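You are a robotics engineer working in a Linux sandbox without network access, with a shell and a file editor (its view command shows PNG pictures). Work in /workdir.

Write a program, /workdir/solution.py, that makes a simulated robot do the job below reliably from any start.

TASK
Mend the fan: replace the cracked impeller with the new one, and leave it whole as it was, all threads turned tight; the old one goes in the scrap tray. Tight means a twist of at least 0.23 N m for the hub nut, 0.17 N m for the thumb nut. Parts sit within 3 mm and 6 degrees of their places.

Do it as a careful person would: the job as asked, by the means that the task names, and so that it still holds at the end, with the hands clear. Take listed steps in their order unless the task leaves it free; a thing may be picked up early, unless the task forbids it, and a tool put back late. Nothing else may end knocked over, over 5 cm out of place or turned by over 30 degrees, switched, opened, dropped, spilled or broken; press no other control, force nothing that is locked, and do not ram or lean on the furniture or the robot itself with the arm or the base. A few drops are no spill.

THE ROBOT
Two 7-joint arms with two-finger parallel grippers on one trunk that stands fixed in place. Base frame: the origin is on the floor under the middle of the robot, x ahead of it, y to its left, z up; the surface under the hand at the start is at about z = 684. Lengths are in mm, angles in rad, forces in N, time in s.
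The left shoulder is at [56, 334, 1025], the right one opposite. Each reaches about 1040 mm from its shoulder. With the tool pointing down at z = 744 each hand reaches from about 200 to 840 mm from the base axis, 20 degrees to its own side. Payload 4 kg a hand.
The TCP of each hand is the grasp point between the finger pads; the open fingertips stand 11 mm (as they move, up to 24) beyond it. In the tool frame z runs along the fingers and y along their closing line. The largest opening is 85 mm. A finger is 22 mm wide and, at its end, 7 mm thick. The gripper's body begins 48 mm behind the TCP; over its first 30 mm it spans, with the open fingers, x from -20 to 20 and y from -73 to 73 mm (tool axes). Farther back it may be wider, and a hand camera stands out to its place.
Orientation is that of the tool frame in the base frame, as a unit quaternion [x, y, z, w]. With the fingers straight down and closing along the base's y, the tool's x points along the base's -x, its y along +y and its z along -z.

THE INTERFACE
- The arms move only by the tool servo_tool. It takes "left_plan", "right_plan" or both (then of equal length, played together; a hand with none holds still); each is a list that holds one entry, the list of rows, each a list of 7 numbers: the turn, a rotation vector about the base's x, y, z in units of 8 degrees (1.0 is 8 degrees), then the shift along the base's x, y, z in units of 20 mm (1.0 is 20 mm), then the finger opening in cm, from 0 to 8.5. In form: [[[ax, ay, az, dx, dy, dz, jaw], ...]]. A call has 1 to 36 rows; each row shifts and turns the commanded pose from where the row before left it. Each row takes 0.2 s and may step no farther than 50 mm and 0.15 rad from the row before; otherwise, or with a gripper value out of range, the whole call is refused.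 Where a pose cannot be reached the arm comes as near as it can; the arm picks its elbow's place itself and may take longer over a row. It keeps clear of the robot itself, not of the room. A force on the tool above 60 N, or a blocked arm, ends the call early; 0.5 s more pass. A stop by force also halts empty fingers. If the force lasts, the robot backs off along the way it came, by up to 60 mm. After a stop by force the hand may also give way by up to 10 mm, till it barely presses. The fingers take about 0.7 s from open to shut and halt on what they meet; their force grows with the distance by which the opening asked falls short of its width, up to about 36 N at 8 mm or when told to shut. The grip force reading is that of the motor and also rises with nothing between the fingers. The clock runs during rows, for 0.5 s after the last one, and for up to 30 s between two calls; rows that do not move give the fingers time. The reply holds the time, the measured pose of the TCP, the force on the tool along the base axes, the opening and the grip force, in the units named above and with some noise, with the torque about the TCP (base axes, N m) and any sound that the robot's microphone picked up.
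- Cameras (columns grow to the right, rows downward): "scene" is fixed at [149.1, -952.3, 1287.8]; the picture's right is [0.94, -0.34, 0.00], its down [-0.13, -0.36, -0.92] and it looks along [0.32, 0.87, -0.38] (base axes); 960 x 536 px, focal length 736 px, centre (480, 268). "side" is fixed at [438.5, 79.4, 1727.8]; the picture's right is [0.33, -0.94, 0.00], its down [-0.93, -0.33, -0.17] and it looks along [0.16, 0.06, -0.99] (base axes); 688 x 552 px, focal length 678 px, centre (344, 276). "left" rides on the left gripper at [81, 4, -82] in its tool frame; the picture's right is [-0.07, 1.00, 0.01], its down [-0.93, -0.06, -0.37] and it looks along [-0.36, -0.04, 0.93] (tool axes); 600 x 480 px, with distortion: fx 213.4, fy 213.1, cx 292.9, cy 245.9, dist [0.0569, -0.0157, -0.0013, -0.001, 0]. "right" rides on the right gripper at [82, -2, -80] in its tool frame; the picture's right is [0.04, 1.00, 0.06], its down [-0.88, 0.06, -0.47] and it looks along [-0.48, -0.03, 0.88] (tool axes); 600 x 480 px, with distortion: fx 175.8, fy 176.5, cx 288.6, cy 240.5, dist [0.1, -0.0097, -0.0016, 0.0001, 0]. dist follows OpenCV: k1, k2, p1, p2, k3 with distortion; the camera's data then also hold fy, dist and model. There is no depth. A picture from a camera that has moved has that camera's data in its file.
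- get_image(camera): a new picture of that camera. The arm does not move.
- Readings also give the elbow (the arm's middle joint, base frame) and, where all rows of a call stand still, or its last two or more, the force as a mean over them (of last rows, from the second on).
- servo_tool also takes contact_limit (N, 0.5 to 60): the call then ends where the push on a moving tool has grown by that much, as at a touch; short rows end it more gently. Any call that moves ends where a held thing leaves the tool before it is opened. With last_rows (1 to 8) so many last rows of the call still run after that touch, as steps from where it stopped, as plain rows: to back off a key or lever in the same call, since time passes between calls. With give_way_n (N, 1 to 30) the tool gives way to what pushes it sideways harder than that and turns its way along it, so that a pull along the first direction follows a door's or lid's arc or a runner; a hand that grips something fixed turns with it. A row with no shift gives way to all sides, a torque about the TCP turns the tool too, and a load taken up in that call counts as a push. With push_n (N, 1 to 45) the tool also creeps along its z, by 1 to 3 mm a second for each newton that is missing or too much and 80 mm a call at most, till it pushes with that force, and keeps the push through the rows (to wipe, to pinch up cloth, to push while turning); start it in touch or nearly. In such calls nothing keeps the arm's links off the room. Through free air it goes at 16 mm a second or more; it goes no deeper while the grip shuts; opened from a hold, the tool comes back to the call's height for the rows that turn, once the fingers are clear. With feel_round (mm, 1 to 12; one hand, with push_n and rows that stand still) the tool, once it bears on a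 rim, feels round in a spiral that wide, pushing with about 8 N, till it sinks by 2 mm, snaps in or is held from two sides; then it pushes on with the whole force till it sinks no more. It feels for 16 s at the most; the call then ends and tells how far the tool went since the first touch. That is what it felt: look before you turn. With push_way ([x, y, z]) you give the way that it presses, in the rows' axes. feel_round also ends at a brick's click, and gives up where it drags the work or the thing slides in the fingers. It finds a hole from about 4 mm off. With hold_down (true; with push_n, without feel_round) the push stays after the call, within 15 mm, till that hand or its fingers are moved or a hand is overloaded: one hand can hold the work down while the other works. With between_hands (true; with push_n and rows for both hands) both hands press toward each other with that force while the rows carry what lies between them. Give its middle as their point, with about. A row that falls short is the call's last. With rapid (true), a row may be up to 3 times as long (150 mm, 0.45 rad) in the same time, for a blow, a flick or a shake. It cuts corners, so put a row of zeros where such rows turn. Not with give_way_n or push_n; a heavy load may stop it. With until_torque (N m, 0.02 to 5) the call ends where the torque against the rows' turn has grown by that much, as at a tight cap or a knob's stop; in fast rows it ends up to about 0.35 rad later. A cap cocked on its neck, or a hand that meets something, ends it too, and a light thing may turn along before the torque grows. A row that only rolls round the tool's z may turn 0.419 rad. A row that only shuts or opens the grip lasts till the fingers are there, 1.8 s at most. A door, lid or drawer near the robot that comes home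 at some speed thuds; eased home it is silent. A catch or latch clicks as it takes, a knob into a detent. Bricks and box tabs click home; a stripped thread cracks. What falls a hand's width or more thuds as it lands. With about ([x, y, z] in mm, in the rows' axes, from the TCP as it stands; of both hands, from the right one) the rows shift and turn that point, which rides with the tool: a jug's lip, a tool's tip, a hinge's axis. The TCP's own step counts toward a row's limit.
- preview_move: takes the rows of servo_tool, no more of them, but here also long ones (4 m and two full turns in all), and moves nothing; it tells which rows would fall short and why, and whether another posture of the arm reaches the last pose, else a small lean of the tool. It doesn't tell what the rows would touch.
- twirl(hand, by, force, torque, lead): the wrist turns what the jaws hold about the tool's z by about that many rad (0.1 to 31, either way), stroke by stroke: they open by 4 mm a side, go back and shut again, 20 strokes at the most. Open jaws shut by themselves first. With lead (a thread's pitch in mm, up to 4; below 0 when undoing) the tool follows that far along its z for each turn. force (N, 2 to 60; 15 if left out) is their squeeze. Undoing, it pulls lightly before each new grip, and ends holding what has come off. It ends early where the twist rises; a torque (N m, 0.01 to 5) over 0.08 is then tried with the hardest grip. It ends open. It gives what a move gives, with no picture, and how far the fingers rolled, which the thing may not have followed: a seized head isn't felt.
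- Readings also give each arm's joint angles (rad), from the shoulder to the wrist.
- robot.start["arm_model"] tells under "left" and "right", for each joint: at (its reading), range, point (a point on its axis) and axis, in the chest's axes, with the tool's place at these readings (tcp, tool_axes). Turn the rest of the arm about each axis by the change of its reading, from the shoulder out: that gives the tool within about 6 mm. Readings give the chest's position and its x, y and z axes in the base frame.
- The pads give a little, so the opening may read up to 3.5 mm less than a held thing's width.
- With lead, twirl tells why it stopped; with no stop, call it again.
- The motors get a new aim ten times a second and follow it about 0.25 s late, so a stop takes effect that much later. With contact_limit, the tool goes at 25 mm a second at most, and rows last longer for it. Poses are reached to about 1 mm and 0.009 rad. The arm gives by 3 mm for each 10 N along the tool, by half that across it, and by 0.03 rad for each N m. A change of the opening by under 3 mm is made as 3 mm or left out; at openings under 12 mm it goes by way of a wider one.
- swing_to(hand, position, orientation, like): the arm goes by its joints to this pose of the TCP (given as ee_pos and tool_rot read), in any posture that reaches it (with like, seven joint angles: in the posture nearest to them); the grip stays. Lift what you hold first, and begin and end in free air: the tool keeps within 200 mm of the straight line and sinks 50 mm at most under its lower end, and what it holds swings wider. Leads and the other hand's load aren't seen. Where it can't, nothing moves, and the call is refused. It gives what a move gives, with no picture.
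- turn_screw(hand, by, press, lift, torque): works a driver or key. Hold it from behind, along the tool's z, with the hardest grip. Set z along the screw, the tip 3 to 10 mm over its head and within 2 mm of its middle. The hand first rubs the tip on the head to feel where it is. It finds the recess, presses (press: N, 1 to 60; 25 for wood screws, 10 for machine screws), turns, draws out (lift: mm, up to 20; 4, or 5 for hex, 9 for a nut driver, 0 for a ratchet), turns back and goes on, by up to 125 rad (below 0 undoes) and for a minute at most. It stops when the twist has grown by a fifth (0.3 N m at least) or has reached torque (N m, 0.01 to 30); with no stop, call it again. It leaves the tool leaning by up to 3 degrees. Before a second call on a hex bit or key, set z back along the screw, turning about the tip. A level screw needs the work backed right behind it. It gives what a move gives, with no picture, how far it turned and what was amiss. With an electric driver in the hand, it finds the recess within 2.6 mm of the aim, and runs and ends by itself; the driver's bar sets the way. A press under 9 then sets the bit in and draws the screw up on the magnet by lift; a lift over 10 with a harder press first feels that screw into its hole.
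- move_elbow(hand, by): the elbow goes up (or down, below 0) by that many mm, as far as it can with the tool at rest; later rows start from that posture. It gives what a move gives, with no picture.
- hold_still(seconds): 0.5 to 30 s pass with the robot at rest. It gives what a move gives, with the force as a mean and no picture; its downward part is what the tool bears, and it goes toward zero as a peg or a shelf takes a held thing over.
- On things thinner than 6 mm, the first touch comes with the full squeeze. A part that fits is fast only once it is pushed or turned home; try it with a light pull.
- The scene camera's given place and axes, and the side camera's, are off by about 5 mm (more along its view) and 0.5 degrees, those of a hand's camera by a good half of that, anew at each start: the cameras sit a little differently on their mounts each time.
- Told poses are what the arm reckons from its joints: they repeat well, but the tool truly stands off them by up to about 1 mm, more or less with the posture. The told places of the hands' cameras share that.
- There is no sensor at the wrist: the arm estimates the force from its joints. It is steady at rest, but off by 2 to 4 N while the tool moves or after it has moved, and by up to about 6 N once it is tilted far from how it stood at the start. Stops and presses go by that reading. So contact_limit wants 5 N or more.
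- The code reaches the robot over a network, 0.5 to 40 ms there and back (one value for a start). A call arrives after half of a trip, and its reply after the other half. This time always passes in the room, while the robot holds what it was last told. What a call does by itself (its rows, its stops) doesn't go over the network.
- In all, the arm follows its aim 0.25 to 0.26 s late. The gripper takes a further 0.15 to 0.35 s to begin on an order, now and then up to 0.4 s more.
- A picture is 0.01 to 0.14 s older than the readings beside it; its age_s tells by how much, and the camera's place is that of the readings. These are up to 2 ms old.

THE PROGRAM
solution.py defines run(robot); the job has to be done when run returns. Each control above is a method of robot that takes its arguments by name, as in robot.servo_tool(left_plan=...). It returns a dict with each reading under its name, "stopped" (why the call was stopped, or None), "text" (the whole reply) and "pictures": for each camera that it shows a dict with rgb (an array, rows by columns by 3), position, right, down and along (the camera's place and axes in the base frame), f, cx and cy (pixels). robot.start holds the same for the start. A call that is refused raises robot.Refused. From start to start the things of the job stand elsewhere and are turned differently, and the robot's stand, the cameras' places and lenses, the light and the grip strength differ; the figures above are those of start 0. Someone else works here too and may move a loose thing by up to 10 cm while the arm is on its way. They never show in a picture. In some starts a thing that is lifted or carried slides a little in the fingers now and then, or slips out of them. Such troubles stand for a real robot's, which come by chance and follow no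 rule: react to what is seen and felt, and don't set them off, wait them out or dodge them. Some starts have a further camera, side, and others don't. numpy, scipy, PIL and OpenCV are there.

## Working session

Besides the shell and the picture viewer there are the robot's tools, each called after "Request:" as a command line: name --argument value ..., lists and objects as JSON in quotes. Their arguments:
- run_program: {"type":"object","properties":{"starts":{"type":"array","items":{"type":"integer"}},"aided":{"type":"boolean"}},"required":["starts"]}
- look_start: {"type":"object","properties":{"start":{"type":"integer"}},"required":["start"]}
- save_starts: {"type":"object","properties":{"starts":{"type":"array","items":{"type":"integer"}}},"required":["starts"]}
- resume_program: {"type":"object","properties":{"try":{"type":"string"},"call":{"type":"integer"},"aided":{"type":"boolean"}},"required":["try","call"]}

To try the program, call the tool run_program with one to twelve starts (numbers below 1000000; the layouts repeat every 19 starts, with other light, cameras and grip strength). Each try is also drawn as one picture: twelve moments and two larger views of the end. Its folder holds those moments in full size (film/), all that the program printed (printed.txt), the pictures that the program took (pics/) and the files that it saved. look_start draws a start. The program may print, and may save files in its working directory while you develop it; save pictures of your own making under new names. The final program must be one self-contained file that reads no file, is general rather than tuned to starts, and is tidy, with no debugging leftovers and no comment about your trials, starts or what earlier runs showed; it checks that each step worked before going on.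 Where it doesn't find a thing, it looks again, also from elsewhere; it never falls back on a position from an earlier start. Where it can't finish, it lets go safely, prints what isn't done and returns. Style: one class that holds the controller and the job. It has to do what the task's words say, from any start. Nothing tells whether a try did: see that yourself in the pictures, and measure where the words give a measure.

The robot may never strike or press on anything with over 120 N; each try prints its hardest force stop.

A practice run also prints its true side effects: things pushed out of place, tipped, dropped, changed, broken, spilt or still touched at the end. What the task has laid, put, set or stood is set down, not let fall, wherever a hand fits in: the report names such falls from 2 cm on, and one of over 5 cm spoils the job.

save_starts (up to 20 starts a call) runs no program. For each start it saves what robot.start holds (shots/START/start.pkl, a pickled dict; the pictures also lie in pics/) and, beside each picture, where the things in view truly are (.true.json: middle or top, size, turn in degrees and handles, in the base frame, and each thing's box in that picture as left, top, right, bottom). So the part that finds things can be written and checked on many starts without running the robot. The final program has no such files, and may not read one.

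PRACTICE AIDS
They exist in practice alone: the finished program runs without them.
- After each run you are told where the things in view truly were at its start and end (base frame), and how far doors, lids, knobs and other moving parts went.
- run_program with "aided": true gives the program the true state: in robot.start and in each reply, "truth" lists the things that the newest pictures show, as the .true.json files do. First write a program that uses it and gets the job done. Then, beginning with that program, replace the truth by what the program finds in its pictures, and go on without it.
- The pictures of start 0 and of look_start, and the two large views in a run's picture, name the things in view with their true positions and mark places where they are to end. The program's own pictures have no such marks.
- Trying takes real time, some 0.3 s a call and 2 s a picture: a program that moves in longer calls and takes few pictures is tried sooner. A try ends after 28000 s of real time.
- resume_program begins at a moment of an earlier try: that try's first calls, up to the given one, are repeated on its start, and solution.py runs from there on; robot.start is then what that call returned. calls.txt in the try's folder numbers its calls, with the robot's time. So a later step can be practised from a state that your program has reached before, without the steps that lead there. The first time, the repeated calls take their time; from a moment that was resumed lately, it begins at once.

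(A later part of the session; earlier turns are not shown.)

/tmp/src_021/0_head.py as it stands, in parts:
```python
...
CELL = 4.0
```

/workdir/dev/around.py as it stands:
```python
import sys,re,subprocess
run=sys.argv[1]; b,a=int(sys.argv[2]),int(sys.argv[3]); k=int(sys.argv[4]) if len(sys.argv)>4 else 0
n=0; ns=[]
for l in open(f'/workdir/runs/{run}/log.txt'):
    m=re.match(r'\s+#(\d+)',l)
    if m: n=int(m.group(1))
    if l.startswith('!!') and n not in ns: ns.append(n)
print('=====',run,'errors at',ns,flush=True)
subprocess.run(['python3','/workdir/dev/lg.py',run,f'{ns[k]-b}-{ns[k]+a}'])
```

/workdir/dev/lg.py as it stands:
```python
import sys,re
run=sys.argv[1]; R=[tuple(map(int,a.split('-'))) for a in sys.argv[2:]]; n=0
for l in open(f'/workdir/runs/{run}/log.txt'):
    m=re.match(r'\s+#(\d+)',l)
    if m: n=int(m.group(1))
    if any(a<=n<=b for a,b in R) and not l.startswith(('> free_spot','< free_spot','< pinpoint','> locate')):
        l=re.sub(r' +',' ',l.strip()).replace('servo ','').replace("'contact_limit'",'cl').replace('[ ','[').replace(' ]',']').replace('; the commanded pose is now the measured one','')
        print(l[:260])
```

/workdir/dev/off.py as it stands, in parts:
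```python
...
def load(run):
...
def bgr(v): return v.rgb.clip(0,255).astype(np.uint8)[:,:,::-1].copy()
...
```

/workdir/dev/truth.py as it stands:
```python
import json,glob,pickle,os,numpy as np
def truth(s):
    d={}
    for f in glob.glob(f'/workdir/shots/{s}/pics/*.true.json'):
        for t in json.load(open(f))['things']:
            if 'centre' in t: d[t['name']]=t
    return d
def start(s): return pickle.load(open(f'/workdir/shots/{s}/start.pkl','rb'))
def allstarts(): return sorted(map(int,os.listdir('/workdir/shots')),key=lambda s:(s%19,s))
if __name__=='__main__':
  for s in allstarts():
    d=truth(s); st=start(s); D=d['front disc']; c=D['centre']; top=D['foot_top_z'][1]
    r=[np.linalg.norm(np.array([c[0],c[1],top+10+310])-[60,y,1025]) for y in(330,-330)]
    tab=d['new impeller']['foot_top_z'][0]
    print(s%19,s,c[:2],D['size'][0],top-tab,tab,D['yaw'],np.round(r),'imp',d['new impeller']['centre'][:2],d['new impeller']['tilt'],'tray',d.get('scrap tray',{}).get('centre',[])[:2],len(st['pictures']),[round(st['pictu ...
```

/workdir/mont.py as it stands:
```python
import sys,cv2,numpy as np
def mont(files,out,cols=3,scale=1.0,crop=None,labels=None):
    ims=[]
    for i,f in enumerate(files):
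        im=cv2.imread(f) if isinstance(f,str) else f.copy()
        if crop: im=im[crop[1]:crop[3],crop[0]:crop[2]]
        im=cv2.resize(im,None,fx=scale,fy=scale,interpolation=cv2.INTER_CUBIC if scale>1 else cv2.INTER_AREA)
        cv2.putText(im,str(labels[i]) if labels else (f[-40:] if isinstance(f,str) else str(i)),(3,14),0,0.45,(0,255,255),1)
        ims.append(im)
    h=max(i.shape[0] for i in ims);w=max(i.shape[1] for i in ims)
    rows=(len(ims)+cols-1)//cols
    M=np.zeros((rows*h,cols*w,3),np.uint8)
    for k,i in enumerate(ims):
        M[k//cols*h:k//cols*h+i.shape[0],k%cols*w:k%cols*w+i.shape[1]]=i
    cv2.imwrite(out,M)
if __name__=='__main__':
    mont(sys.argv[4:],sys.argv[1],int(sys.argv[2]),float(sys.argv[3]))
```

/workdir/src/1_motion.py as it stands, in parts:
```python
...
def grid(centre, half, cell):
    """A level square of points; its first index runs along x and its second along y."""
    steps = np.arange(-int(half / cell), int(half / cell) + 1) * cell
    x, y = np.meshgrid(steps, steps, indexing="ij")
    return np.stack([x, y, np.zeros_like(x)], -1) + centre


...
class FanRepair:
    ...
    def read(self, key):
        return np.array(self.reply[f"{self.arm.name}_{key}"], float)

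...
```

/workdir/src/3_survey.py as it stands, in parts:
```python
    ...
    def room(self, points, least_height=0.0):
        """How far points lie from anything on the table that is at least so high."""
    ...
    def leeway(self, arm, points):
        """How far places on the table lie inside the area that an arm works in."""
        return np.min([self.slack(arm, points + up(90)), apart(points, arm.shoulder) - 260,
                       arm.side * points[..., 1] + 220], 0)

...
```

```bash
cd /workdir && for s in 42 61; do grep -n "CMP\|END" runs/022_start$s/log.txt | head -8| cut -c1-250; done; python3 dev/around.py 022_start42 22 0 | cut -c1-170; python3 dev/around.py 022_start61 14 6 | cut -c1-200
```

```text
141:  CMP thumb nut [646.6 -67.6 881.9] err [ 0.6  0.4 -1.1] yaw 0.0 -84.0 tilt 0
148:  CMP thumb nut [631.7  74.5 881.9] err [ 0.7  0.5 -1.1] yaw 0.0 -84.0 tilt 0
162:  CMP thumb nut [653.  -65.2 881.9] err [ 7.   2.8 -1.1] yaw 0.0 -84.0 tilt 0
254:END table 802.8370621035954 wide 1.0842380818062156 tall 1.2070343725019985 fan [639.2   3.5 802.8] trim [[-0.44, -0.15, 1.71, 0.14, -0.41, 0.0], [1.05, 0.53, 0.12, -0.03, -0.0, 0.0]]
141:  CMP thumb nut [646.4 -68.3 882.2] err [ 0.4 -0.3 -0.8] yaw 0.0 -84.0 tilt 0
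148:  CMP thumb nut [631.7  74.2 882.2] err [ 0.7  0.2 -0.8] yaw 0.0 -84.0 tilt 0
162:  CMP thumb nut [646.  -68.  882.2] err [ 0.  -0.  -0.8] yaw 0.0 -84.0 tilt 0
237:  CMP thumb nut [646.3 -67.4 803.1] err [  0.3   0.6 -85.9] yaw 0.0 -78.0 tilt 0
256:  CMP thumb nut [646.3 -67.4 803.1] err [  0.3   0.6 -85.9] yaw 0.0 -78.0 tilt 0
295:  CMP thumb nut [646.3 -67.4 803.1] err [  0.3   0.6 -85.9] yaw 0.0 -78.0 tilt 0
320:  CMP thumb nut [646.3 -67.4 803.1] err [  0.3   0.6 -85.9] yaw 0.0 -78.0 tilt 0
339:  CMP thumb nut [646.3 -67.4 803.1] err [  0.3   0.6 -85.9] yaw 0.0 -78.0 tilt 0
===== 022_start42 errors at [131, 147, 161, 174]
#109 196s l [583. -19.6 959.9] yaw 145.9 F [-0.5 0.8 0.8] Mz -0.15 w 85.3 0.1 j7 0.028
#110 PIC
vote brass [646.2 -67.4 881.9] 0.97
CMP thumb nut [646.6 -67.6 881.9] err [0.6 0.4 -1.1] yaw 0.0 -84.0 tilt 0
> pinpoint [thumb nut,[631.3 74.5 881.9]] #110
#111 198s l [561. 109.6 958.8] yaw 155.8 F [-0.2 1.3 1.] Mz -0.12 w 85.3 0.1 j7 0.047
#112 200s l [560.7 110.9 959.3] yaw 155.8 F [0. 1.1 0.7] Mz -0.12 w 85.3 0.1 j7 0.049
#113 PIC
vote brass [631.3 74.5 881.9] 0.98
CMP thumb nut [631.7 74.5 881.9] err [0.7 0.5 -1.1] yaw 0.0 -84.0 tilt 0
#114 203s l [342.3 469. 1102.6] yaw -153.8 F [-0.3 0.5 0.1] Mz -0.11 w 85.3 0.1 j7 0.0
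> pinpoint [thumb nut,[646.6 -67.6 881.9]] #114
#115 207s r [570.5 -101.1 958.8] yaw -155.8 F [-0.7 0.5 1.2] Mz 0.18 w 85.3 0.1 j7 -0.115
#116 208s r [570.4 -101.1 958.8] yaw -155.8 F [-0.5 0.5 1.1] Mz 0.19 w 85.3 0.1 j7 -0.115
#117 PIC
vote brass [652.6 -64.6 881.9] 0.96
#118 211s r [623.1 11.9 981.1] yaw 106.8 F [-1.7 -1.2 -0.8] Mz -0.13 w 85.3 0.1 j7 -1.791
#119 212s r [623.2 11.7 981.6] yaw 107.0 F [-1.6 -0.7 -0.6] Mz -0.15 w 85.3 0.1 j7 -1.787
#120 PIC
#121 218s r [689.1 -140.4 981.1] yaw -58.2 F [-1.5 -0.1 1.7] Mz -0.02 w 85.3 0.1 j7 1.731
#122 219s r [688.9 -140.3 980.9] yaw -58.3 F [-1.5 0. 1.7] Mz -0.02 w 85.3 0.1 j7 1.728
#123 PIC
CMP thumb nut [653. -65.2 881.9] err [7. 2.8 -1.1] yaw 0.0 -84.0 tilt 0
> take_off [thumb nut] #123
> checked_spot [thumb nut,[right]] #123
#124 222s r [469.6 -211.4 966.] yaw -163.6 F [-0.9 -1. 2.2] Mz 0.09 w 85.3 0.1 j7 -0.024
#125 223s r [470. -211.6 965.9] yaw -163.4 F [-0.8 -0.8 2.] Mz 0.07 w 85.3 0.0 j7 -0.023
#126 PIC
< checked_spot [552. -188. 802.8]
> unscrew [thumb nut] #126
#127 226s r [651.4 -66. 959.3] yaw 96.3 F [0.1 0.4 -0.3] Mz 0.06 w 29.6 0.1 j7 -1.782
#128 227s r [651.8 -66.1 926.7] yaw 96.0 F [-0.6 0.4 2.5] Mz 0.17 w 29.6 0.1 j7 -1.777
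#129 228s r [651.8 -66. 927.] yaw 96.0 F [-0.4 0.5 2.1] Mz 0.16 w 29.6 0.0 j7 -1.777
#130 229s r [653. -65.5 926.5] yaw 96.0 F [-0.4 1.1 2.2] Mz 0.19 w 29.6 0.0 j7 -1.778
#131 231s r [653.3 -65.6 922.7] yaw 96.0 F [-1.6 0.4 3.] Mz 0.15 w 29.6 0.4 j7 -1.777 {cl: 6.0} TOUCH
!! unscrew RuntimeError('the fingers landed on top of the thumb nut')
!! take_off RuntimeError('the fingers landed on top of the thumb nut')
> recover [] #131
===== 022_start61 errors at [166, 219, 273, 327, 378, 432]
#152 291s r [647. -67.8 915.3] yaw 48.9 F [-0.7 0.2 1.3] Mz -0.16 w 30.5 0.1 j7 -2.342
#153 292s r [645.5 -68.4 915.7] yaw 49.5 F [-0.6 0.1 1.1] Mz -0.21 w 30.5 0.1 j7 -2.33
#154 294s r [645.4 -68.6 915.6] yaw 49.5 F [-0.5 -0.3 1.6] Mz -0.24 w 23.2 94.0 j7 -2.33
#155 299s r [645.3 -68. 916.5] yaw -1.0 F [-0.4 0.4 -8.1] Mz -0.09 w 23.2 93.8 j7 2.372
HELD thumb nut [-0.1 0. 0.1] tilt 0
#156 300s r [645.5 -68. 916.2] yaw -1.1 F [-1.9 0.1 0.4] Mz -0.1 w 30.0 0.3 j7 2.372
#157 306s r [645.6 -67.9 916.6] yaw 49.4 F [0.9 0.5 1.5] Mz -0.08 w 29.7 0.1 j7 -2.302
#158 307s r [645.7 -68. 916.4] yaw 49.5 F [1.1 0.7 2.4] Mz -0.05 w 23.5 93.5 j7 -2.3
#159 313s r [645.7 -68.1 917.3] yaw -0.8 F [-3.9 2.8 -8.6] Mz -0.12 w 23.5 93.9 j7 2.335
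HELD thumb nut [0.1 0.1 0.2] tilt 0
#160 314s r [645.7 -68.1 917.5] yaw -0.7 F [-0.2 -0.1 3.2] Mz -0.05 w 30.0 0.0 j7 2.337
#161 320s r [645. -68.4 916.5] yaw 49.5 F [0.2 -0.2 2.2] Mz -0.1 w 30.0 0.1 j7 -2.304
#162 320s r [645.8 -67.8 917.1] yaw 49.4 F [-0.6 -0.2 1.6] Mz -0.09 w 30.0 0.1 j7 -2.311
#163 322s r [646.1 -67.8 917.] yaw 49.4 F [-1.8 -0.8 1.8] Mz -0.12 w 23.5 93.9 j7 -2.313
#164 328s r [646.1 -68.1 920.4] yaw -1.1 F [-1. 2.4 0.3] Mz -0.01 w 23.5 93.7 j7 2.32
HELD thumb nut [0.1 0.1 0.7] tilt 0
#165 329s r [646.3 -67.6 932.] yaw -1.1 F [0.4 -0.5 2.1] Mz -0.08 w 24.1 0.0 j7 2.33 {cl: 12}
HELD thumb nut [-0.1 -0.4 -13.9] tilt 0
> set_down [[548. -188. 803.1]] #165
#166 330s r [646.3 -67.6 943.] yaw -1.1 F [-1.2 0.2 2.3] Mz -0.12 w 19.9 0.1 j7 2.34 stopped in row 1 (right hand): the held thing left the tool
HELD thumb nut [-0.1 -0.4 -24.9] tilt 0
!! set_down RuntimeError('the right arm was stopped: stopped in row 1 (right hand): the held thing left the tool')
!! take_off RuntimeError('the right arm was stopped: stopped in row 1 (right hand): the held thing left the tool')
> recover [] #166
#167 330s r [646.5 -67.4 942.6] yaw -1.3 F [-0.2 -1.3 1.] Mz -0.18 w 20.4 0.2 j7 2.344
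HELD thumb nut [-0.3 -0.6 -24.5] tilt 0
#168 332s r [646.5 -67.4 942.6] yaw -1.3 F [-0.2 -1.3 1.] Mz -0.18 w 27.2 0.0 j7 2.344
#169 333s r [646.1 -67.8 968.3] yaw -1.3 F [0.6 0.7 0.8] Mz -0.17 w 27.2 0.0 j7 2.374
#170 334s r [646.3 -67.8 967.8] yaw -1.3 F [0.6 0.7 0.9] Mz -0.17 w 27.2 0.1 j7 2.374
> pinpoint [thumb nut,[646.3 -67.4 803.1]] #170
#171 338s r [568.7 -103.5 960.5] yaw -155.9 F [-1.4 -1.2 2.2] Mz -0.13 w 27.2 0.0 j7 -0.286
#172 340s r [568.6 -103.5 959.7] yaw -155.9 F [-1.8 -1. 1.7] Mz -0.08 w 84.8 0.1 j7 -0.286
```

```bash
cd /workdir && python3 dev/around.py 022_start54 24 0 | cut -c1-170;  python3 dev/around.py 022_start63 22 0 | cut -c1-170
```

```text
===== 022_start54 errors at [289, 336, 383, 433]
#265 548s l [579. 214.8 741.3] yaw 167.6 F [-1.5 0.4 0.1] Mz 0.11 w 38.5 0.0 j7 -0.162
#266 550s l [579.2 214.9 729.1] yaw 167.6 F [-1.4 0.5 0.5] Mz 0.14 w 38.7 0.2 j7 -0.164 {cl: 6.0}
#267 551s l [579.2 214.9 729.1] yaw 167.6 F [-1.4 0.6 0.5] Mz 0.14 w 27.9 95.8 j7 -0.164
#268 552s l [579. 215.3 741.3] yaw 167.6 F [-1.2 -0.1 0.4] Mz 0.12 w 27.9 95.6 j7 -0.161 {cl: 12}
HELD new impeller [-1.8 -0.3 -0.3] tilt 0
> insert [2.403,729.003] #268
#269 553s l [579.2 214.4 741.5] yaw 137.7 F [-2.5 0.6 1.4] Mz 0.08 w 27.9 95.4 j7 0.248
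HELD new impeller [-2. 0.5 -0.5] tilt 1
#270 556s l [616.3 35.8 817.] yaw 137.9 F [-1.1 1.3 -0.4] Mz 0.23 w 27.9 96.1 j7 0.091
HELD new impeller [-2.1 1.1 -0.] tilt 0
#271 556s l [616.1 35.8 817.4] yaw 137.9 F [-1.4 0.9 -0.4] Mz 0.26 w 27.9 95.9 j7 0.091
HELD new impeller [-1.9 1.1 -0.4] tilt 0
#272 558s l [615.7 35.5 803.8] yaw 137.9 F [-1.5 -0.6 0.7] Mz 0.1 w 27.9 96.0 j7 0.087 {cl: 6.0}
HELD new impeller [-1.5 0.4 0.2] tilt 0
#273 559s l [615.7 35.5 803.8] yaw 137.9 F [-1.5 -0.6 1.] Mz 0.1 w 27.9 95.7 j7 0.087
HELD new impeller [-1.5 0.4 0.2] tilt 0
#274 562s l [615.8 35.3 786.4] yaw 137.9 F [-0.4 -0.3 -4.1] Mz 0.24 w 27.9 95.0 j7 0.086 {cl: 6.0} TOUCH
HELD new impeller [-1.6 0.6 -0.4] tilt 0
#275 563s l [615.7 35.3 786.4] yaw 137.9 F [-0.8 0. -5.4] Mz 0.25 w 27.9 95.7 j7 0.086
HELD new impeller [-1.5 0.6 -0.4] tilt 0
> jiggle [[615.5 35.6 804.1],1.300] #275
#276 569s l [615.7 35.3 786.4] yaw 137.4 F [-0.9 0.2 0.9] Mz 0.2 w 27.9 96.0 j7 0.093
HELD new impeller [-1.5 0.6 -0.4] tilt 0
#277 571s l [615.7 35.2 786.4] yaw 137.7 F [-0.7 -0.7 1.5] Mz 0.11 w 27.9 95.5 j7 0.086 {cl: 6.0} TOUCH
HELD new impeller [-1.5 0.7 -0.4] tilt 0
#278 572s l [615.7 35.2 786.4] yaw 137.7 F [-0.6 -0.7 1.4] Mz 0.11 w 27.9 96.0 j7 0.086
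HELD new impeller [-1.5 0.7 -0.4] tilt 0
> jiggle [[615.5 35.6 804.1],1.700] #278
#279 578s l [615.4 35.6 786.2] yaw 137.9 F [-1.1 -1.5 4.1] Mz 0.18 w 27.9 95.2 j7 0.082
HELD new impeller [-1.2 1.3 -0.2] tilt 0
#280 580s l [615.6 35.5 786.2] yaw 137.9 F [0.6 -2.2 2.6] Mz 0.14 w 27.9 95.2 j7 0.086 {cl: 6.0} TOUCH
HELD new impeller [-1.4 1.4 -0.2] tilt 0
#281 581s l [615.6 35.5 786.2] yaw 137.9 F [-0.1 -1.7 2.] Mz 0.14 w 27.9 95.2 j7 0.086
HELD new impeller [-1.4 1.4 -0.2] tilt 0
> jiggle [[615.5 35.6 804.1],2.100] #281
#282 587s l [615.6 35.1 784.9] yaw 137.5 F [-1.9 -2.7 1.8] Mz 0.04 w 27.9 95.6 j7 0.094
HELD new impeller [-1.4 0.8 0.1] tilt 1
#283 589s l [615.3 35.1 784.9] yaw 137.7 F [-1.8 -1.7 2.1] Mz 0.04 w 27.9 95.4 j7 0.087 {cl: 6.0} TOUCH
HELD new impeller [-1.1 0.8 0.1] tilt 0
#284 590s l [615.3 35.1 784.9] yaw 137.7 F [-2. -2.8 2.1] Mz 0.06 w 27.9 95.5 j7 0.089
HELD new impeller [-1.1 0.8 0.1] tilt 0
> jiggle [[615.5 35.6 804.1],2.500] #284
#285 596s l [615.3 35.5 784.7] yaw 137.7 F [-0.4 -0.1 3.3] Mz 0.03 w 27.9 95.7 j7 0.087
HELD new impeller [-1.1 1.4 0.3] tilt 0
#286 598s l [615.6 35.4 784.7] yaw 137.7 F [0. -0.5 2.] Mz 0.07 w 27.9 95.7 j7 0.091 {cl: 6.0} TOUCH
HELD new impeller [-1.4 0.5 0.3] tilt 0
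#287 598s l [615.6 35.4 784.7] yaw 137.7 F [-0.3 -0.3 1.4] Mz 0.07 w 27.9 95.5 j7 0.091
HELD new impeller [-1.4 0.5 0.3] tilt 0
> jiggle [[615.5 35.6 804.1],2.500] #287
#288 606s l [615.7 35.3 782.9] yaw 137.5 F [-2.8 -2.8 0.6] Mz -0.03 w 27.9 95.6 j7 0.099
HELD new impeller [-1.5 0.6 0.1] tilt 1
#289 607s l [615.4 35.3 782.9] yaw 138.1 F [-3. -2.9 1.1] Mz 0.05 w 27.9 96.0 j7 0.087 {cl: 6.0} TOUCH
HELD new impeller [-1.2 0.6 0.1] tilt 0
!! insert RuntimeError('the new impeller did not go onto its seat')
!! put_on RuntimeError('the new impeller did not go onto its seat')
> recover [] #289
===== 022_start63 errors at [330, 372, 422, 468]
#308 645s r [415.8 95.8 749.9] yaw -129.9 F [-0.4 0.9 0.1] Mz -0.15 w 28.5 63.3 j7 0.641 {cl: 12}
HELD new impeller [0.9 -1.2 -0.1] tilt 0
> insert [3.553,737.415] #308
#309 646s r [416.1 95.9 782.8] yaw -129.9 F [-0.3 0.3 0.2] Mz -0.03 w 28.5 64.3 j7 0.621
HELD new impeller [0.6 -1.3 -0.] tilt 0
#310 647s r [416. 95.8 781.6] yaw -156.3 F [-0.1 0.6 0.2] Mz -0.03 w 28.5 63.5 j7 0.215
HELD new impeller [-0.4 -1. 0.2] tilt 0
#311 650s r [628.7 -53.5 823.5] yaw -156.2 F [-0.4 1. 0.] Mz -0.05 w 28.5 63.3 j7 0.44
HELD new impeller [-0.1 -0.7 0.3] tilt 0
#312 651s r [628.5 -53.3 823.7] yaw -156.2 F [-0.4 0.9 -0.2] Mz -0.05 w 28.5 63.3 j7 0.44
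HELD new impeller [0.1 -0.9 0.1] tilt 0
#313 652s r [628.8 -53. 810.8] yaw -156.2 F [0.7 1. 0.8] Mz -0.13 w 28.5 63.5 j7 0.445 {cl: 6.0}
HELD new impeller [-0.2 -1.2 -0.] tilt 0
#314 653s r [628.8 -53. 811.3] yaw -156.2 F [0.7 1. 0.9] Mz -0.13 w 28.5 63.5 j7 0.445
HELD new impeller [-0.2 -1.2 0.5] tilt 0
#315 656s r [628.9 -53.5 796.1] yaw -156.2 F [-1.2 0.8 0.5] Mz 0.03 w 28.5 63.9 j7 0.45 {cl: 6.0} TOUCH
HELD new impeller [-0.3 -0.7 0.7] tilt 0
#316 657s r [628.9 -53.5 796.1] yaw -156.2 F [-1.1 0.7 0.3] Mz 0.03 w 28.5 63.8 j7 0.45
HELD new impeller [-0.3 -0.7 0.7] tilt 0
> jiggle [[628.9 -52.8 811.7],1.300] #316
#317 663s r [628.7 -53.3 796.] yaw -156.5 F [-0.1 0.3 3.7] Mz -0.16 w 28.5 63.9 j7 0.44
HELD new impeller [-0.1 -0.9 -0.2] tilt 0
#318 665s r [628.8 -53.2 795.8] yaw -156.5 F [0.4 0.8 1.3] Mz -0.13 w 28.5 63.9 j7 0.44 {cl: 6.0} TOUCH
HELD new impeller [-0.2 -1. -0.] tilt 0
#319 666s r [628.8 -53.2 795.8] yaw -156.5 F [-0.1 1. 0.7] Mz -0.13 w 28.5 63.7 j7 0.44
HELD new impeller [-0.2 -1. -0.] tilt 0
> jiggle [[628.9 -52.8 811.7],1.700] #319
#320 672s r [628.7 -53.5 795.3] yaw -156.6 F [0.1 0.8 2.9] Mz -0.38 w 28.5 64.2 j7 0.435
HELD new impeller [-0.1 -0.7 0.5] tilt 0
#321 674s r [628.7 -53.5 795.2] yaw -156.6 F [0.6 1.1 0.7] Mz -0.36 w 28.5 63.7 j7 0.435 {cl: 6.0} TOUCH
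HELD new impeller [-0.1 -0.7 0.6] tilt 0
#322 674s r [628.7 -53.5 795.2] yaw -156.6 F [0.1 1. 0.2] Mz -0.35 w 28.5 63.9 j7 0.433
HELD new impeller [-0.1 -0.7 0.6] tilt 0
> jiggle [[628.9 -52.8 811.7],2.100] #322
#323 681s r [629. -53.5 794.9] yaw -156.5 F [-0.6 -2. 4.] Mz -0.17 w 28.5 63.5 j7 0.429
HELD new impeller [-0.4 -0.7 -0.1] tilt 0
#324 683s r [629. -53.4 794.8] yaw -156.5 F [-0.6 -2.1 1.9] Mz -0.17 w 28.5 64.1 j7 0.424 {cl: 6.0} TOUCH
HELD new impeller [-0.4 -0.8 -0.] tilt 0
#325 683s r [629.1 -53.4 794.8] yaw -156.5 F [-0.7 -2.2 1.9] Mz -0.17 w 28.5 63.4 j7 0.424
HELD new impeller [-0.5 -0.8 -0.] tilt 0
> jiggle [[628.9 -52.8 811.7],2.500] #325
#326 690s r [628.7 -52.9 794.3] yaw -156.3 F [-1.7 -2.8 3.8] Mz -0.08 w 28.5 63.5 j7 0.422
HELD new impeller [-0.1 -1.3 0.5] tilt 0
#327 691s r [628.8 -52.8 794.2] yaw -156.3 F [-0.7 -2.6 0.7] Mz -0.06 w 28.5 63.8 j7 0.415 {cl: 6.0} TOUCH
HELD new impeller [-0.2 -1.4 0.6] tilt 0
#328 692s r [628.8 -52.8 794.2] yaw -156.3 F [-1. -3. 0.5] Mz -0.07 w 28.5 63.6 j7 0.415
HELD new impeller [-0.2 -1.4 0.6] tilt 1
> jiggle [[628.9 -52.8 811.7],2.500] #328
#329 699s r [629. -52.8 793.9] yaw -156.5 F [-1.6 -2. 2.7] Mz -0.17 w 28.5 64.1 j7 0.405
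HELD new impeller [0.6 -1.4 -0.1] tilt 1
#330 700s r [629.1 -52.9 793.9] yaw -156.6 F [-1.5 -1.8 -0.1] Mz -0.07 w 28.5 63.3 j7 0.403 {cl: 6.0} TOUCH
HELD new impeller [0.5 -1.3 -0.1] tilt 1
!! insert RuntimeError('the new impeller did not go onto its seat')
!! put_on RuntimeError('the new impeller did not go onto its seat')
> recover [] #330
```

```bash
cd /workdir && python3 dev/lg.py 022_start54 243-256 | grep -v HELD | cut -c1-150; for r in 022_start84 022_start90; do python3 dev/around.py $r 4 4 | cut -c1-170; done; python3 dev/around.py 022_start94 23 0 | cut -c1-150 | head -30; grep -B6 -A2 "left the tool" runs/020_start49/log.txt | head -12 | cut -c1-200
```

```text
#243 516s l [615.4 35.8 768.5] yaw 151.9 F [-2. 0.3 1.3] Mz 0.28 w 27.3 95.2 j7 -0.031 {cl: 12} TOUCH
> wring [6.000] #243
#244 518s l [615.4 35.9 774.4] yaw -162.3 F [0.1 0.4 0.] Mz 0.09 w 27.3 95.7 j7 -0.721
#245 520s l [615.2 35.2 780.7] yaw 105.8 F [-1.8 -1.1 -0.1] Mz 0.14 w 27.3 95.3 j7 0.665
#246 522s l [615.4 35.9 787.] yaw 152.2 F [-1.1 0.4 0.8] Mz 0.06 w 27.3 95.4 j7 -0.035
#247 524s l [615.7 35.9 805.8] yaw 152.1 F [-2.4 0. 0.6] Mz -0.05 w 27.3 95.9 j7 -0.031 {cl: 12}
> set_down [[454.8 -136.2 693.3]] #247
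#248 525s l [614.9 36.3 818.4] yaw 152.1 F [-0.8 0.5 -1.3] Mz 0.05 w 27.3 95.3 j7 -0.031
#249 528s l [455.1 -136.5 769.1] yaw 152.1 F [-1.4 -0.6 0.5] Mz 0.07 w 27.3 95.7 j7 -0.41
#250 528s l [455.4 -137.1 770.2] yaw 130.2 F [-1.5 0.5 -0.2] Mz 0.05 w 27.3 95.7 j7 -0.201
#251 533s l [454.9 -137.4 733.1] yaw 130.3 F [-1. 0.5 2.2] Mz 0.23 w 27.3 95.6 j7 -0.209 {cl: 6.0} TOUCH
#252 535s l [454.9 -137.4 733.1] yaw 130.3 F [-1.1 0.5 1.8] Mz 0.23 w 38.7 0.0 j7 -0.209
#253 536s l [454.8 -137. 753.2] yaw 130.3 F [-1.1 -0.2 1.8] Mz 0.08 w 38.7 0.3 j7 -0.204
#254 537s l [455.1 -136. 795.1] yaw 130.3 F [-0.8 0.7 0.8] Mz 0.13 w 38.7 0.0 j7 -0.192
#255 538s l [408.7 -92.5 809.] yaw 130.3 F [-1.8 -0.2 0.1] Mz 0.1 w 38.7 0.0 j7 -0.244
#256 539s l [408.5 -91.7 809.2] yaw 130.3 F [-1.9 0.2 -0.5] Mz 0.06 w 85.1 0.1 j7 -0.243
===== 022_start84 errors at [267]
#263 579s r [571.8 -91.5 843.5] yaw -155.4 F [1.2 -0.4 -0.2] Mz -0.11 w 29.6 70.2 j7 0.473 {cl: 12}
HELD cracked impeller [0.4 -0.4 -0.8] tilt 1
> set_down [[531.4 152.1 717.9]] #263
#264 580s r [571.8 -90.9 856.5] yaw -154.9 F [0.5 -0.7 -1.4] Mz -0.24 w 29.6 70.5 j7 0.469
HELD cracked impeller [0.4 0. 0.2] tilt 1
#265 583s r [532. 153.2 799.7] yaw -154.9 F [1.6 0. -2.5] Mz -0.08 w 29.6 70.8 j7 -0.052
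HELD cracked impeller [0.2 -0.1 0.] tilt 1
#266 584s r [531.7 154. 800.] yaw -134.4 F [0.6 -0.9 -3.7] Mz 0.06 w 29.6 70.9 j7 0.218
HELD cracked impeller [0.5 0.2 -0.3] tilt 0
#267 587s r [532.3 152.9 780.3] yaw -134.5 F [2.1 -0.2 0.9] Mz -0.1 w 29.6 70.5 j7 0.22 {cl: 6.0} TOUCH
HELD cracked impeller [0.9 0.3 -0.6] tilt 1
!! set_down RuntimeError('the cracked impeller found no footing')
!! scrap RuntimeError('the cracked impeller found no footing')
> recover [] #267
#268 587s r [533. 153.6 780.4] yaw -134.5 F [0.5 -0.5 -0.5] Mz -0.02 w 29.6 70.6 j7 0.218
HELD cracked impeller [0.2 -0.4 -0.7] tilt 1
#269 588s r [532.8 154. 780.8] yaw -134.5 F [0.4 -0.4 -0.5] Mz -0.02 w 29.6 71.0 j7 0.218 {cl: 12}
HELD cracked impeller [0.4 0.2 -0.1] tilt 1
> set_down [[340. 60. 714.2]] #269
#270 589s r [532.3 153.4 799.2] yaw -134.5 F [0. -2.2 -1.5] Mz 0.04 w 29.6 70.9 j7 0.211
HELD cracked impeller [0.9 -0.2 -0.5] tilt 1
#271 590s r [532.7 153.7 799.6] yaw -125.9 F [0.9 0.5 0.3] Mz -0.08 w 29.6 70.6 j7 0.349
HELD cracked impeller [0.4 0.5 0.1] tilt 0
===== 022_start90 errors at [184]
#180 378s l [543.6 87.4 943.] yaw 153.2 F [0.1 3.3 -1.2] Mz 0.32 w 24.8 48.6 j7 -0.389 {cl: 12}
HELD guard [0.5 0.6 0.1] tilt 0
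> set_down [[396. -108. 801.7]] #180
#181 378s l [543.5 87.6 953.6] yaw 153.2 F [-1. 1.3 -0.6] Mz 0.21 w 24.8 48.4 j7 -0.38
HELD guard [0.6 0.4 0.5] tilt 0
#182 381s l [395.7 -108.3 911.4] yaw 153.2 F [-0.2 1. -0.6] Mz 0.23 w 24.5 48.7 j7 -0.848
HELD guard [0.4 0.3 -4.3] tilt 0
#183 382s l [395.8 -108.1 910.9] yaw 127.4 F [-1. 1.7 -3.1] Mz 0.27 w 24.5 49.5 j7 -0.442
HELD guard [0.2 0.1 -3.8] tilt 0
#184 387s l [396.3 -107.8 874.8] yaw 127.5 F [0.6 0.3 -0.2] Mz 0.12 w 24.5 49.0 j7 -0.476 {cl: 6.0} TOUCH
HELD guard [0.7 -0.2 -3.7] tilt 0
!! set_down RuntimeError('the guard found no footing')
!! take_off RuntimeError('the guard found no footing')
> recover [] #184
#185 387s l [396.3 -107.8 874.8] yaw 127.5 F [0.7 0.3 -0.2] Mz 0.11 w 24.5 48.6 j7 -0.476
HELD guard [0.7 -0.2 -3.7] tilt 0
#186 388s l [396.3 -107.8 874.8] yaw 127.5 F [0.6 0.3 -0.1] Mz 0.11 w 24.5 48.9 j7 -0.476 {cl: 12}
HELD guard [0.7 -0.2 -3.7] tilt 0
> set_down [[396. -108. 801.7]] #186
#187 389s l [395.9 -107.4 911.7] yaw 127.5 F [0.4 1.4 1.6] Mz 0.07 w 24.5 49.5 j7 -0.445
HELD guard [0.1 0.4 -3.6] tilt 0
#188 390s l [396.3 -107.9 912.1] yaw 127.5 F [0.1 2.7 -0.4] Mz -0.04 w 24.5 49.3 j7 -0.445
HELD guard [-0.3 -0.1 -4.] tilt 0
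===== 022_start94 errors at [305]
#282 533s r [460.8 -129.8 770.3] yaw 1.3 F [-0.1 2.8 0.] Mz -0.06 w 22.8 22.1 j7 1.902
HELD hub nut [1.2 -0.2 -0.2] tilt 0
#283 534s r [460.4 -129.7 770.5] yaw 1.3 F [0.3 2.8 0.1] Mz -0.08 w 22.8 21.5 j7 1.901
HELD hub nut [0.6 -0.3 -0.4] tilt 0
#284 536s r [460.4 -129.6 757.7] yaw 1.3 F [-0.2 1. 0.6] Mz -0.13 w 22.8 21.9 j7 1.881 {cl: 6.0}
HELD hub nut [0.6 -0.4 0.4] tilt 0
#285 537s r [460.5 -129.6 757.9] yaw 1.3 F [-0.1 1. 0.6] Mz -0.13 w 22.8 22.1 j7 1.883
HELD hub nut [0.5 -0.4 0.2] tilt 0
#286 538s r [460.4 -129.9 757.9] yaw 1.3 F [0.4 0.8 -0.1] Mz 0.01 w 22.8 21.9 j7 1.876
HELD hub nut [0.6 -0.1 0.2] tilt 0
#287 538s r [460.4 -129.9 757.8] yaw 1.3 F [1.2 1.3 0.8] Mz 0.02 w 22.8 22.3 j7 1.894
HELD hub nut [0.6 -0.1 0.3] tilt 0
#288 539s r [459.3 -130.5 757.7] yaw 1.3 F [0.7 0.8 1.8] Mz -0.22 w 22.8 22.0 j7 1.88
HELD hub nut [0.7 0.5 0.4] tilt 0
#289 540s r [460.2 -130.4 757.5] yaw 1.3 F [0.5 1.2 0.6] Mz 0.0 w 22.8 22.3 j7 1.876
HELD hub nut [0.8 0.4 -0.4] tilt 0
#290 542s r [459.2 -130.2 752.2] yaw 1.3 F [0.1 1.4 1.7] Mz -0.13 w 22.8 22.5 j7 1.868 {cl: 6.0} TOUCH
HELD hub nut [0.8 0.2 -0.1] tilt 0
#291 543s r [459.4 -130.2 752.4] yaw 1.3 F [0.4 1.4 1.7] Mz -0.12 w 22.8 22.1 j7 1.868
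HELD hub nut [0.6 0.2 -0.3] tilt 0
> jiggle [[460.1 -130.1 757.9],1.300] #291
#292 549s r [459.3 -130.7 752.1] yaw 1.6 F [-0.8 3.2 2.8] Mz -0.24 w 22.8 22.0 j7 1.881
HELD hub nut [0.7 0.7 -0.] tilt 0
#293 551s r [459.3 -130.9 752.1] yaw 1.6 F [1.3 1. 1.2] Mz -0.08 w 22.8 21.7 j7 1.869 {cl: 6.0} TOUCH
HELD hub nut [0.7 -0.1 -0.] tilt 0
#294 551s r [459.5 -130.3 752.1] yaw 1.1 F [1.5 0.3 1.] Mz -0.18 w 22.8 22.1 j7 1.864
HELD hub nut [0.5 0.3 -0.] tilt 0
> jiggle [[460.1 -130.1 757.9],1.700] #294
#295 558s r [459.5 -130.2 751.9] yaw 1.3 F [-1.2 0.9 4.8] Mz -0.07 w 22.8 21.8 j7 1.874
```

```bash
cd /workdir && for r in 021_start26 021_start66; do grep -A14 "^> pick \[cracked" runs/$r/log.txt | grep "contact_limit': 12" | cut -c1-170;  grep -m1 -A36 "^> insert" runs/$r/log.txt | tail -28 | cut -c1-150 | tr -s ' '; done; grep "free_spot\|checked_spot" runs/022_start78/log.txt | head -50 | grep "^<"
```

```text
      #265 576s r servo [560.2 -66.6 829.2] yaw -151.9 F [ 0.1  1.2 -3.2] Mz -0.16 w 27.2 62.0 j7 0.503 {'contact_limit': 12} 
 #320 662s r servo [560.3 -66. 828.6] yaw -154.8 F [-0.2 0. -0.7] Mz -0.24 w 28.0 61.4 j7 0.663 {'contact_limit': 6.0} 
 HELD new impeller [-0.7 -0.2 0.7] tilt 0
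 #321 663s r servo [560.3 -66. 828.9] yaw -154.8 F [-0.2 0. -0.7] Mz -0.24 w 28.0 61.9 j7 0.661 
 HELD new impeller [-0.7 -0.2 0.4] tilt 0
 #322 664s r servo [559.9 -66.8 828.6] yaw -154.8 F [-0.3 0.5 -1.7] Mz -0.23 w 28.0 61.2 j7 0.672 
 HELD new impeller [-0.3 0.6 -0.3] tilt 1
 #323 667s r servo [559.5 -67. 807.1] yaw -154.8 F [ 0.7 1.9 -1.5] Mz -0.09 w 28.0 62.1 j7 0.684 {'contact_limit': 6.0} TOUCH
 HELD new impeller [0.1 0.8 0.2] tilt 0
 #324 668s r servo [559.5 -67. 807.1] yaw -154.8 F [ 0.5 2. -2.2] Mz -0.1 w 28.0 62.1 j7 0.684 
 HELD new impeller [0.1 0.8 0.2] tilt 0
> jiggle [[559.9 -66.5 829.2],1.300] #324
 #325 674s r servo [559.6 -67. 807. ] yaw -154.8 F [ 0.4 1.9 -0.9] Mz -0.09 w 28.0 62.2 j7 0.679 
 HELD new impeller [0. 0.8 0.3] tilt 0
 #326 676s r servo [559.5 -66.6 806.3] yaw -154.8 F [ 0.5 1.9 -2. ] Mz -0.1 w 28.0 62.0 j7 0.677 {'contact_limit': 6.0} TOUCH
 HELD new impeller [ 0.1 0.4 -0. ] tilt 0
 #327 676s r servo [559.5 -66.6 806.3] yaw -154.8 F [ 0.6 1.8 -2.5] Mz -0.11 w 28.0 62.1 j7 0.677 
 HELD new impeller [ 0.1 0.4 -0. ] tilt 0
> jiggle [[559.9 -66.5 829.2],1.700] #327
 #328 683s r servo [559.7 -66.5 806.1] yaw -154.7 F [ 0.6 1.2 -2. ] Mz -0.17 w 28.0 61.6 j7 0.665 
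 HELD new impeller [-0.1 0.3 0.2] tilt 0
 #329 685s r servo [559.5 -66.7 805.9] yaw -154.7 F [ 0.2 1.3 -2.3] Mz -0.17 w 28.0 61.8 j7 0.679 {'contact_limit': 6.0} TOUCH
 HELD new impeller [0.1 0.5 0.4] tilt 0
 #330 685s r servo [559.5 -66.7 805.9] yaw -154.7 F [ 0.4 1.4 -2.7] Mz -0.16 w 28.0 62.2 j7 0.679 
 HELD new impeller [0.1 0.5 0.4] tilt 0
> jiggle [[559.9 -66.5 829.2],2.100] #330
 #331 692s r servo [559.7 -66.7 805.5] yaw -154.9 F [-0.6 0.9 3.5] Mz -0.13 w 28.0 62.2 j7 0.668 
 HELD new impeller [-0.1 0.5 -0.2] tilt 0
 #332 695s r servo [559.6 -66.5 789.2] yaw -154.9 F [-0.1 1.2 0.8] Mz -0.08 w 28.0 61.6 j7 0.674 {'contact_limit': 6.0} TOUCH
      #244 550s r servo [ 671.5 -136.8  921.8] yaw -162.4 F [-1.1  1.9 -1.8] Mz -0.04 w 31.2 67.4 j7 0.45 {'contact_limit': 12} 
 #300 642s r servo [ 671.6 -137. 921. ] yaw -166.6 F [-1.6 2.1 1.5] Mz 0.19 w 30.7 67.6 j7 0.243 {'contact_limit': 6.0} 
 HELD new impeller [-0.9 -1.1 -1.2] tilt 0
 #301 643s r servo [ 671.7 -137.1 921.2] yaw -166.6 F [-1.6 2.2 1.5] Mz 0.19 w 30.7 68.1 j7 0.243 
 HELD new impeller [-1. -1. -1.4] tilt 0
 #302 644s r servo [ 671.7 -137.1 921.2] yaw -166.6 F [-1.4 1.5 1.2] Mz 0.13 w 30.7 67.7 j7 0.236 
 HELD new impeller [-1. -1. -1.4] tilt 0
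 #303 645s r servo [ 670.8 -136.5 920.9] yaw -166.6 F [-0.9 0.7 1.4] Mz -0.02 w 30.7 67.6 j7 0.243 
 HELD new impeller [-1.1 -0.6 -1.1] tilt 0
 #304 646s r servo [ 671.7 -136.7 921.4] yaw -166.4 F [-1.2 1.2 1.1] Mz -0.09 w 30.7 67.7 j7 0.234 
 HELD new impeller [-1. -1.4 -0.6] tilt 0
 #305 649s r servo [ 671.9 -135.8 901.8] yaw -166.4 F [-1.2 1.3 1.1] Mz 0.14 w 30.7 68.2 j7 0.243 {'contact_limit': 6.0} TOUCH
 HELD new impeller [-1.2 -1.3 -1. ] tilt 0
 #306 650s r servo [ 671.9 -135.9 901.8] yaw -166.4 F [-1.1 1.2 0.5] Mz 0.17 w 30.7 67.4 j7 0.244 
 HELD new impeller [-1.2 -1.2 -1. ] tilt 0
> jiggle [[ 671.6 -136.7 921.4],1.300] #306
 #307 657s r servo [ 671.4 -135.9 900.7] yaw -166.7 F [-1.5 4.1 0.4] Mz -0.06 w 30.7 68.1 j7 0.243 
 HELD new impeller [-0.7 -1.2 -0.9] tilt 0
 #308 658s r servo [ 671.5 -136. 900.7] yaw -166.6 F [-1. 2.8 0.5] Mz -0.01 w 30.7 67.7 j7 0.243 {'contact_limit': 6.0} TOUCH
 HELD new impeller [-0.8 -1.1 -0.9] tilt 0
 #309 659s r servo [ 671.4 -136. 900.7] yaw -166.6 F [-0.9 2. 0.5] Mz -0.01 w 30.7 67.2 j7 0.243 
 HELD new impeller [-0.7 -1.1 -0.9] tilt 0
> jiggle [[ 671.6 -136.7 921.4],1.700] #309
 #310 666s r servo [ 671.4 -137.2 899. ] yaw -166.3 F [-1.6 4.6 -0.8] Mz -0.02 w 30.7 67.7 j7 0.246 
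 HELD new impeller [-0.7 -0.9 -1.2] tilt 0
 #311 669s r servo [ 671.3 -137. 877.4] yaw -166.3 F [-2.2 2.9 1.9] Mz -0.03 w 30.7 67.8 j7 0.258 {'contact_limit': 6.0} TOUCH
 HELD new impeller [-0.6 -1.1 -0.6] tilt 0
 #312 671s r servo [ 671.8 -138.4 877.3] yaw -166.3 F [-1.1 1.1 1.1] Mz -0.08 w 42.5 0.2 j7 0.26 
 #313 672s r servo [ 671.9 -138.1 897.1] yaw -166.3 F [-0.5 1.8 -0.4] Mz -0.06 w 42.5 0.0 j7 0.239 
< free_spot [376.   32.  822.6]
< free_spot [336.   28.  826.2]
< checked_spot [336.   28.  826.2]
< free_spot [ 488.  -164.   826.2]
< checked_spot [ 488.  -164.   826.2]
< free_spot [344.  192.  826.2]
< checked_spot [344.  192.  826.2]
< free_spot [ 280.  -172.   826.2]
< free_spot [684.  240.  826.2]
< checked_spot [684.  240.  826.2]
< free_spot [ 432.  -172.   826.2]
< checked_spot [ 432.  -172.   826.2]
< free_spot [ 324.  -184.   826.2]
< free_spot [188.   -4.  826.2]
< free_spot [ 316.  -196.   826.2]
< free_spot [ 552.  -136.   826.2]
< free_spot [ 324.  -196.   826.2]
< free_spot [ 556.  -136.   826.2]
< free_spot [ 328.  -196.   826.2]
< free_spot [ 328.  -196.   826.2]
< free_spot [ 328.  -196.   826.2]
< free_spot [ 328.  -196.   826.2]
< free_spot [ 328.  -196.   826.2]
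```

```bash
cd /workdir && ls runs/022_start78/*.pkl; cat > /tmp/m1.py <<'E'
exec(open('/workdir/dev/off.py').read())
J,V=load('022_start78')
fs=sorted(glob.glob('/workdir/runs/022_start78/state_*.pkl'))
ims=[]
for f in (fs[0],fs[-1]):
    J.__dict__.update(pickle.load(open(f,'rb'))); J.places=grid([520.0,0.0,J.table],600,CELL)[50:-50]
    r=J.room(J.places); im=np.dstack([np.clip(r*2,0,255)]*3).astype(np.uint8)
    im[...,2][r<=0]=90
    for a,c in zip(J.arms,((0,255,0),(255,128,0))):
        l=J.leeway(a,J.places); im[abs(l-40)<2.5]=c
    ims.append(cv2.resize(im[::-1,::-1],None,fx=2.5,fy=2.5))
ns=sorted(V)[-3:]
row=np.hstack(ims); b=np.hstack([bgr(V[n]) for n in ns]); b=cv2.resize(b,(row.shape[1],int(b.shape[0]*row.shape[1]/b.shape[1])))
cv2.imwrite('/tmp/a.png',np.vstack([row,b]))
E
python3 /tmp/m1.py; cat > dev/ins.py <<'E'
import sys,glob,re,numpy as np
# TCP height at each touch of an insert, relative to the hover height
for b in sys.argv[1:]:
  for r in sorted(glob.glob(f'/workdir/runs/{b}_*')):
    L=open(r+'/log.txt').read().split('\n'); out=[]
    m=re.search(r'END table (\S+) wide (\S+) tall (\S+)','\n'.join(L))
    if not m: continue
    table,wide,tall=map(float,m.groups()); name=None; grip=None; on=False
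    for l in L:
        if l.startswith('> pick'): name=l[8:].split(']')[0]; grip=None; on=False
        m=re.match(r'\s+#\d+ \d+s \w servo \[\s*(\S+)\s+(\S+)\s+(\S+?)\s*\].* w (\S+) (\S+)',l)
        if m and name and grip is None and float(m[5])>35 and float(m[4])>10: grip=float(m[3])-table
        if l.startswith('> insert'): rest=float(re.search(r',([\d.]+)',l)[1]); on=True; out.append('| '+name.split()[0])
        if m and on and 'TOUCH' in l: out.append('%.1f'%(float(m[3])-grip-rest))
        if l.startswith('> jiggle'): out.append('j')
        if l.startswith('> wring') and on: out.append('w')
        if m and on and ('until_torque' in l or float(m[5])<5): on=False
        if l.startswith('!!'): on=False
    print(r.split('/')[-1],'%.2f'%tall,' '.join(out))
E
python3 dev/ins.py 016 021 022
```

```text
runs/022_start78/state_041.pkl
runs/022_start78/state_062.pkl
runs/022_start78/state_072.pkl
runs/022_start78/state_121.pkl
runs/022_start78/state_175.pkl
runs/022_start78/state_196.pkl
runs/022_start78/state_247.pkl
runs/022_start78/state_271.pkl
runs/022_start78/state_294.pkl
runs/022_start78/state_316.pkl
runs/022_start78/state_338.pkl
runs/022_start78/views.pkl
016_start26 1.08 
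016_start29 0.90 
016_start32 0.92 | new -0.3 | hub 1.4 -1.4 | guard 0.1 | thumb 3.9 -1.4 | thumb 3.4 -2.0 | front 4.6
016_start38 0.95 | new -0.2 | hub
016_start39 0.93 | new 19.9 17.5 | new 6.9 0.1 | hub 0.1 | guard -0.0 | thumb -0.1 | thumb -0.1 | front -3.0
016_start41 1.15 | new 0.1 | hub -1.8 | guard 0.4 | thumb 4.1 -2.2 | thumb -1.7 | front -1.6
016_start42 1.21 
016_start47 1.20 | new -0.2 | hub -1.3 | guard 0.0 | thumb -1.5 | thumb -1.5 | front 6.7
016_start49 1.15 | new 22.4 -0.4 | hub -1.7 | guard 0.2 | thumb -2.0
016_start50 1.03 | new 19.5 0.0 | hub -1.6 | guard 15.9 14.1 | guard 0.3 | thumb -1.7 | thumb -1.6 | front 7.8
016_start53 0.98 | new -0.0 | hub -1.9 | guard 0.4 | thumb -1.9 | thumb -1.7 | front
016_start54 0.95 
021_start26 1.08 | new 18.4 j 17.6 j 17.2 j 0.5 | hub 1.2 | guard 0.0 | thumb 0.6 | thumb 0.9 | front -3.1
021_start29 0.90 | new 1.2 w | hub 2.6 j 0.2 | guard -0.0 | thumb -0.2 | thumb -0.2 | front
021_start38 0.95 | new 0.0 | hub -2.1 | guard 0.3 | thumb -0.1 | thumb -0.1 | front -2.8
021_start42 1.21 
021_start47 1.20 | new 0.1 | hub -0.8 | guard -0.0 | thumb -1.2 | thumb | front
021_start49 1.15 | new -0.1 | hub -2.2 | guard -0.1 | thumb -1.9 | thumb -1.6 | front -2.8
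021_start54 0.94 
021_start61 1.21 
021_start63 0.92 
021_start66 1.20 | new 24.9 j 23.8 j 0.5 | hub -1.1 | guard 0.0 | thumb -1.2 | thumb -1.6 | front 9.8 j 9.2 j 9.2 j 9.2 j 9.1 j 9.1 | front -3.1
021_start70 0.92 | new -0.1 | hub -1.2 | guard 12.9 j 1.6 | thumb -0.7 | thumb -0.6 | front 6.3 j 6.0 j 5.9 j 5.8 j 5.5 j 5.4 | front 3.9 j
021_start74 1.00 | new -0.2 | hub 1.7 j 0.1 | guard 0.8 | thumb -0.4 | thumb -0.3 | front 5.0 j -2.5
022_start42 1.21 
022_start54 0.95 | new 18.4 j 18.4 j 18.2 j 16.9 j 16.7 j 14.9 | new 20.3 j 18.3 j 18.1 j 15.7 j 15.5 j 13.7 | new 20.4 j 18.6 j 18.4 j 18.1 j 17.9 j 17.6 | new 20.1 j 18.5 j 18.3 j 17.0 j 16.5 j 16.3
022_start61 1.21 
022_start63 0.93 | new 19.9 j 19.6 j 19.0 j 18.6 j 18.0 j 17.7 | new 19.5 j 19.3 j 18.9 j 18.6 j 18.2 j 17.8 | new 19.6 j 19.4 j 19.0 j 18.7 j 18.2 j 17.8 | new 19.5 j 19.3 j 19.0 j 18.6 j 18.1 j 17.6
022_start77 0.93 | new 8.5 j w 0.1 | hub 0.2 | guard 0.3 | thumb 4.2 j 0.1 | thumb 4.0 j 0.0 | front
022_start78 1.09 
022_start79 1.15 | new -0.3 | hub -1.9 | guard 0.1 | thumb -1.5 | thumb -2.1 | front -2.7
022_start81 1.01 | new -0.1 | hub -1.4 | guard -0.0 | thumb -1.6 | thumb -1.9 | front -2.9
022_start84 1.11 | new -1.3 | hub -0.1 | guard 0.3 | thumb -0.0 | thumb -0.2 | front
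022_start88 1.03 | new -0.1 | hub -1.7 | guard 0.3 | thumb -1.6 | thumb -1.5 | front -2.6
022_start90 1.09 | new 11.8 j 11.7 j 10.0 j 0.0 | hub -0.2 | guard 2.8 | thumb -0.2 | thumb -0.2 | front 5.0 j 5.2 j
022_start94 0.94 | new 0.0 | hub 2.1 j 2.0 j 2.1 j 2.5 j 2.1 j 2.5 | hub 1.8 j -1.0 | guard 0.3 | thumb -1.1 | thumb 5.1 j -1.0 | front -3.2
```

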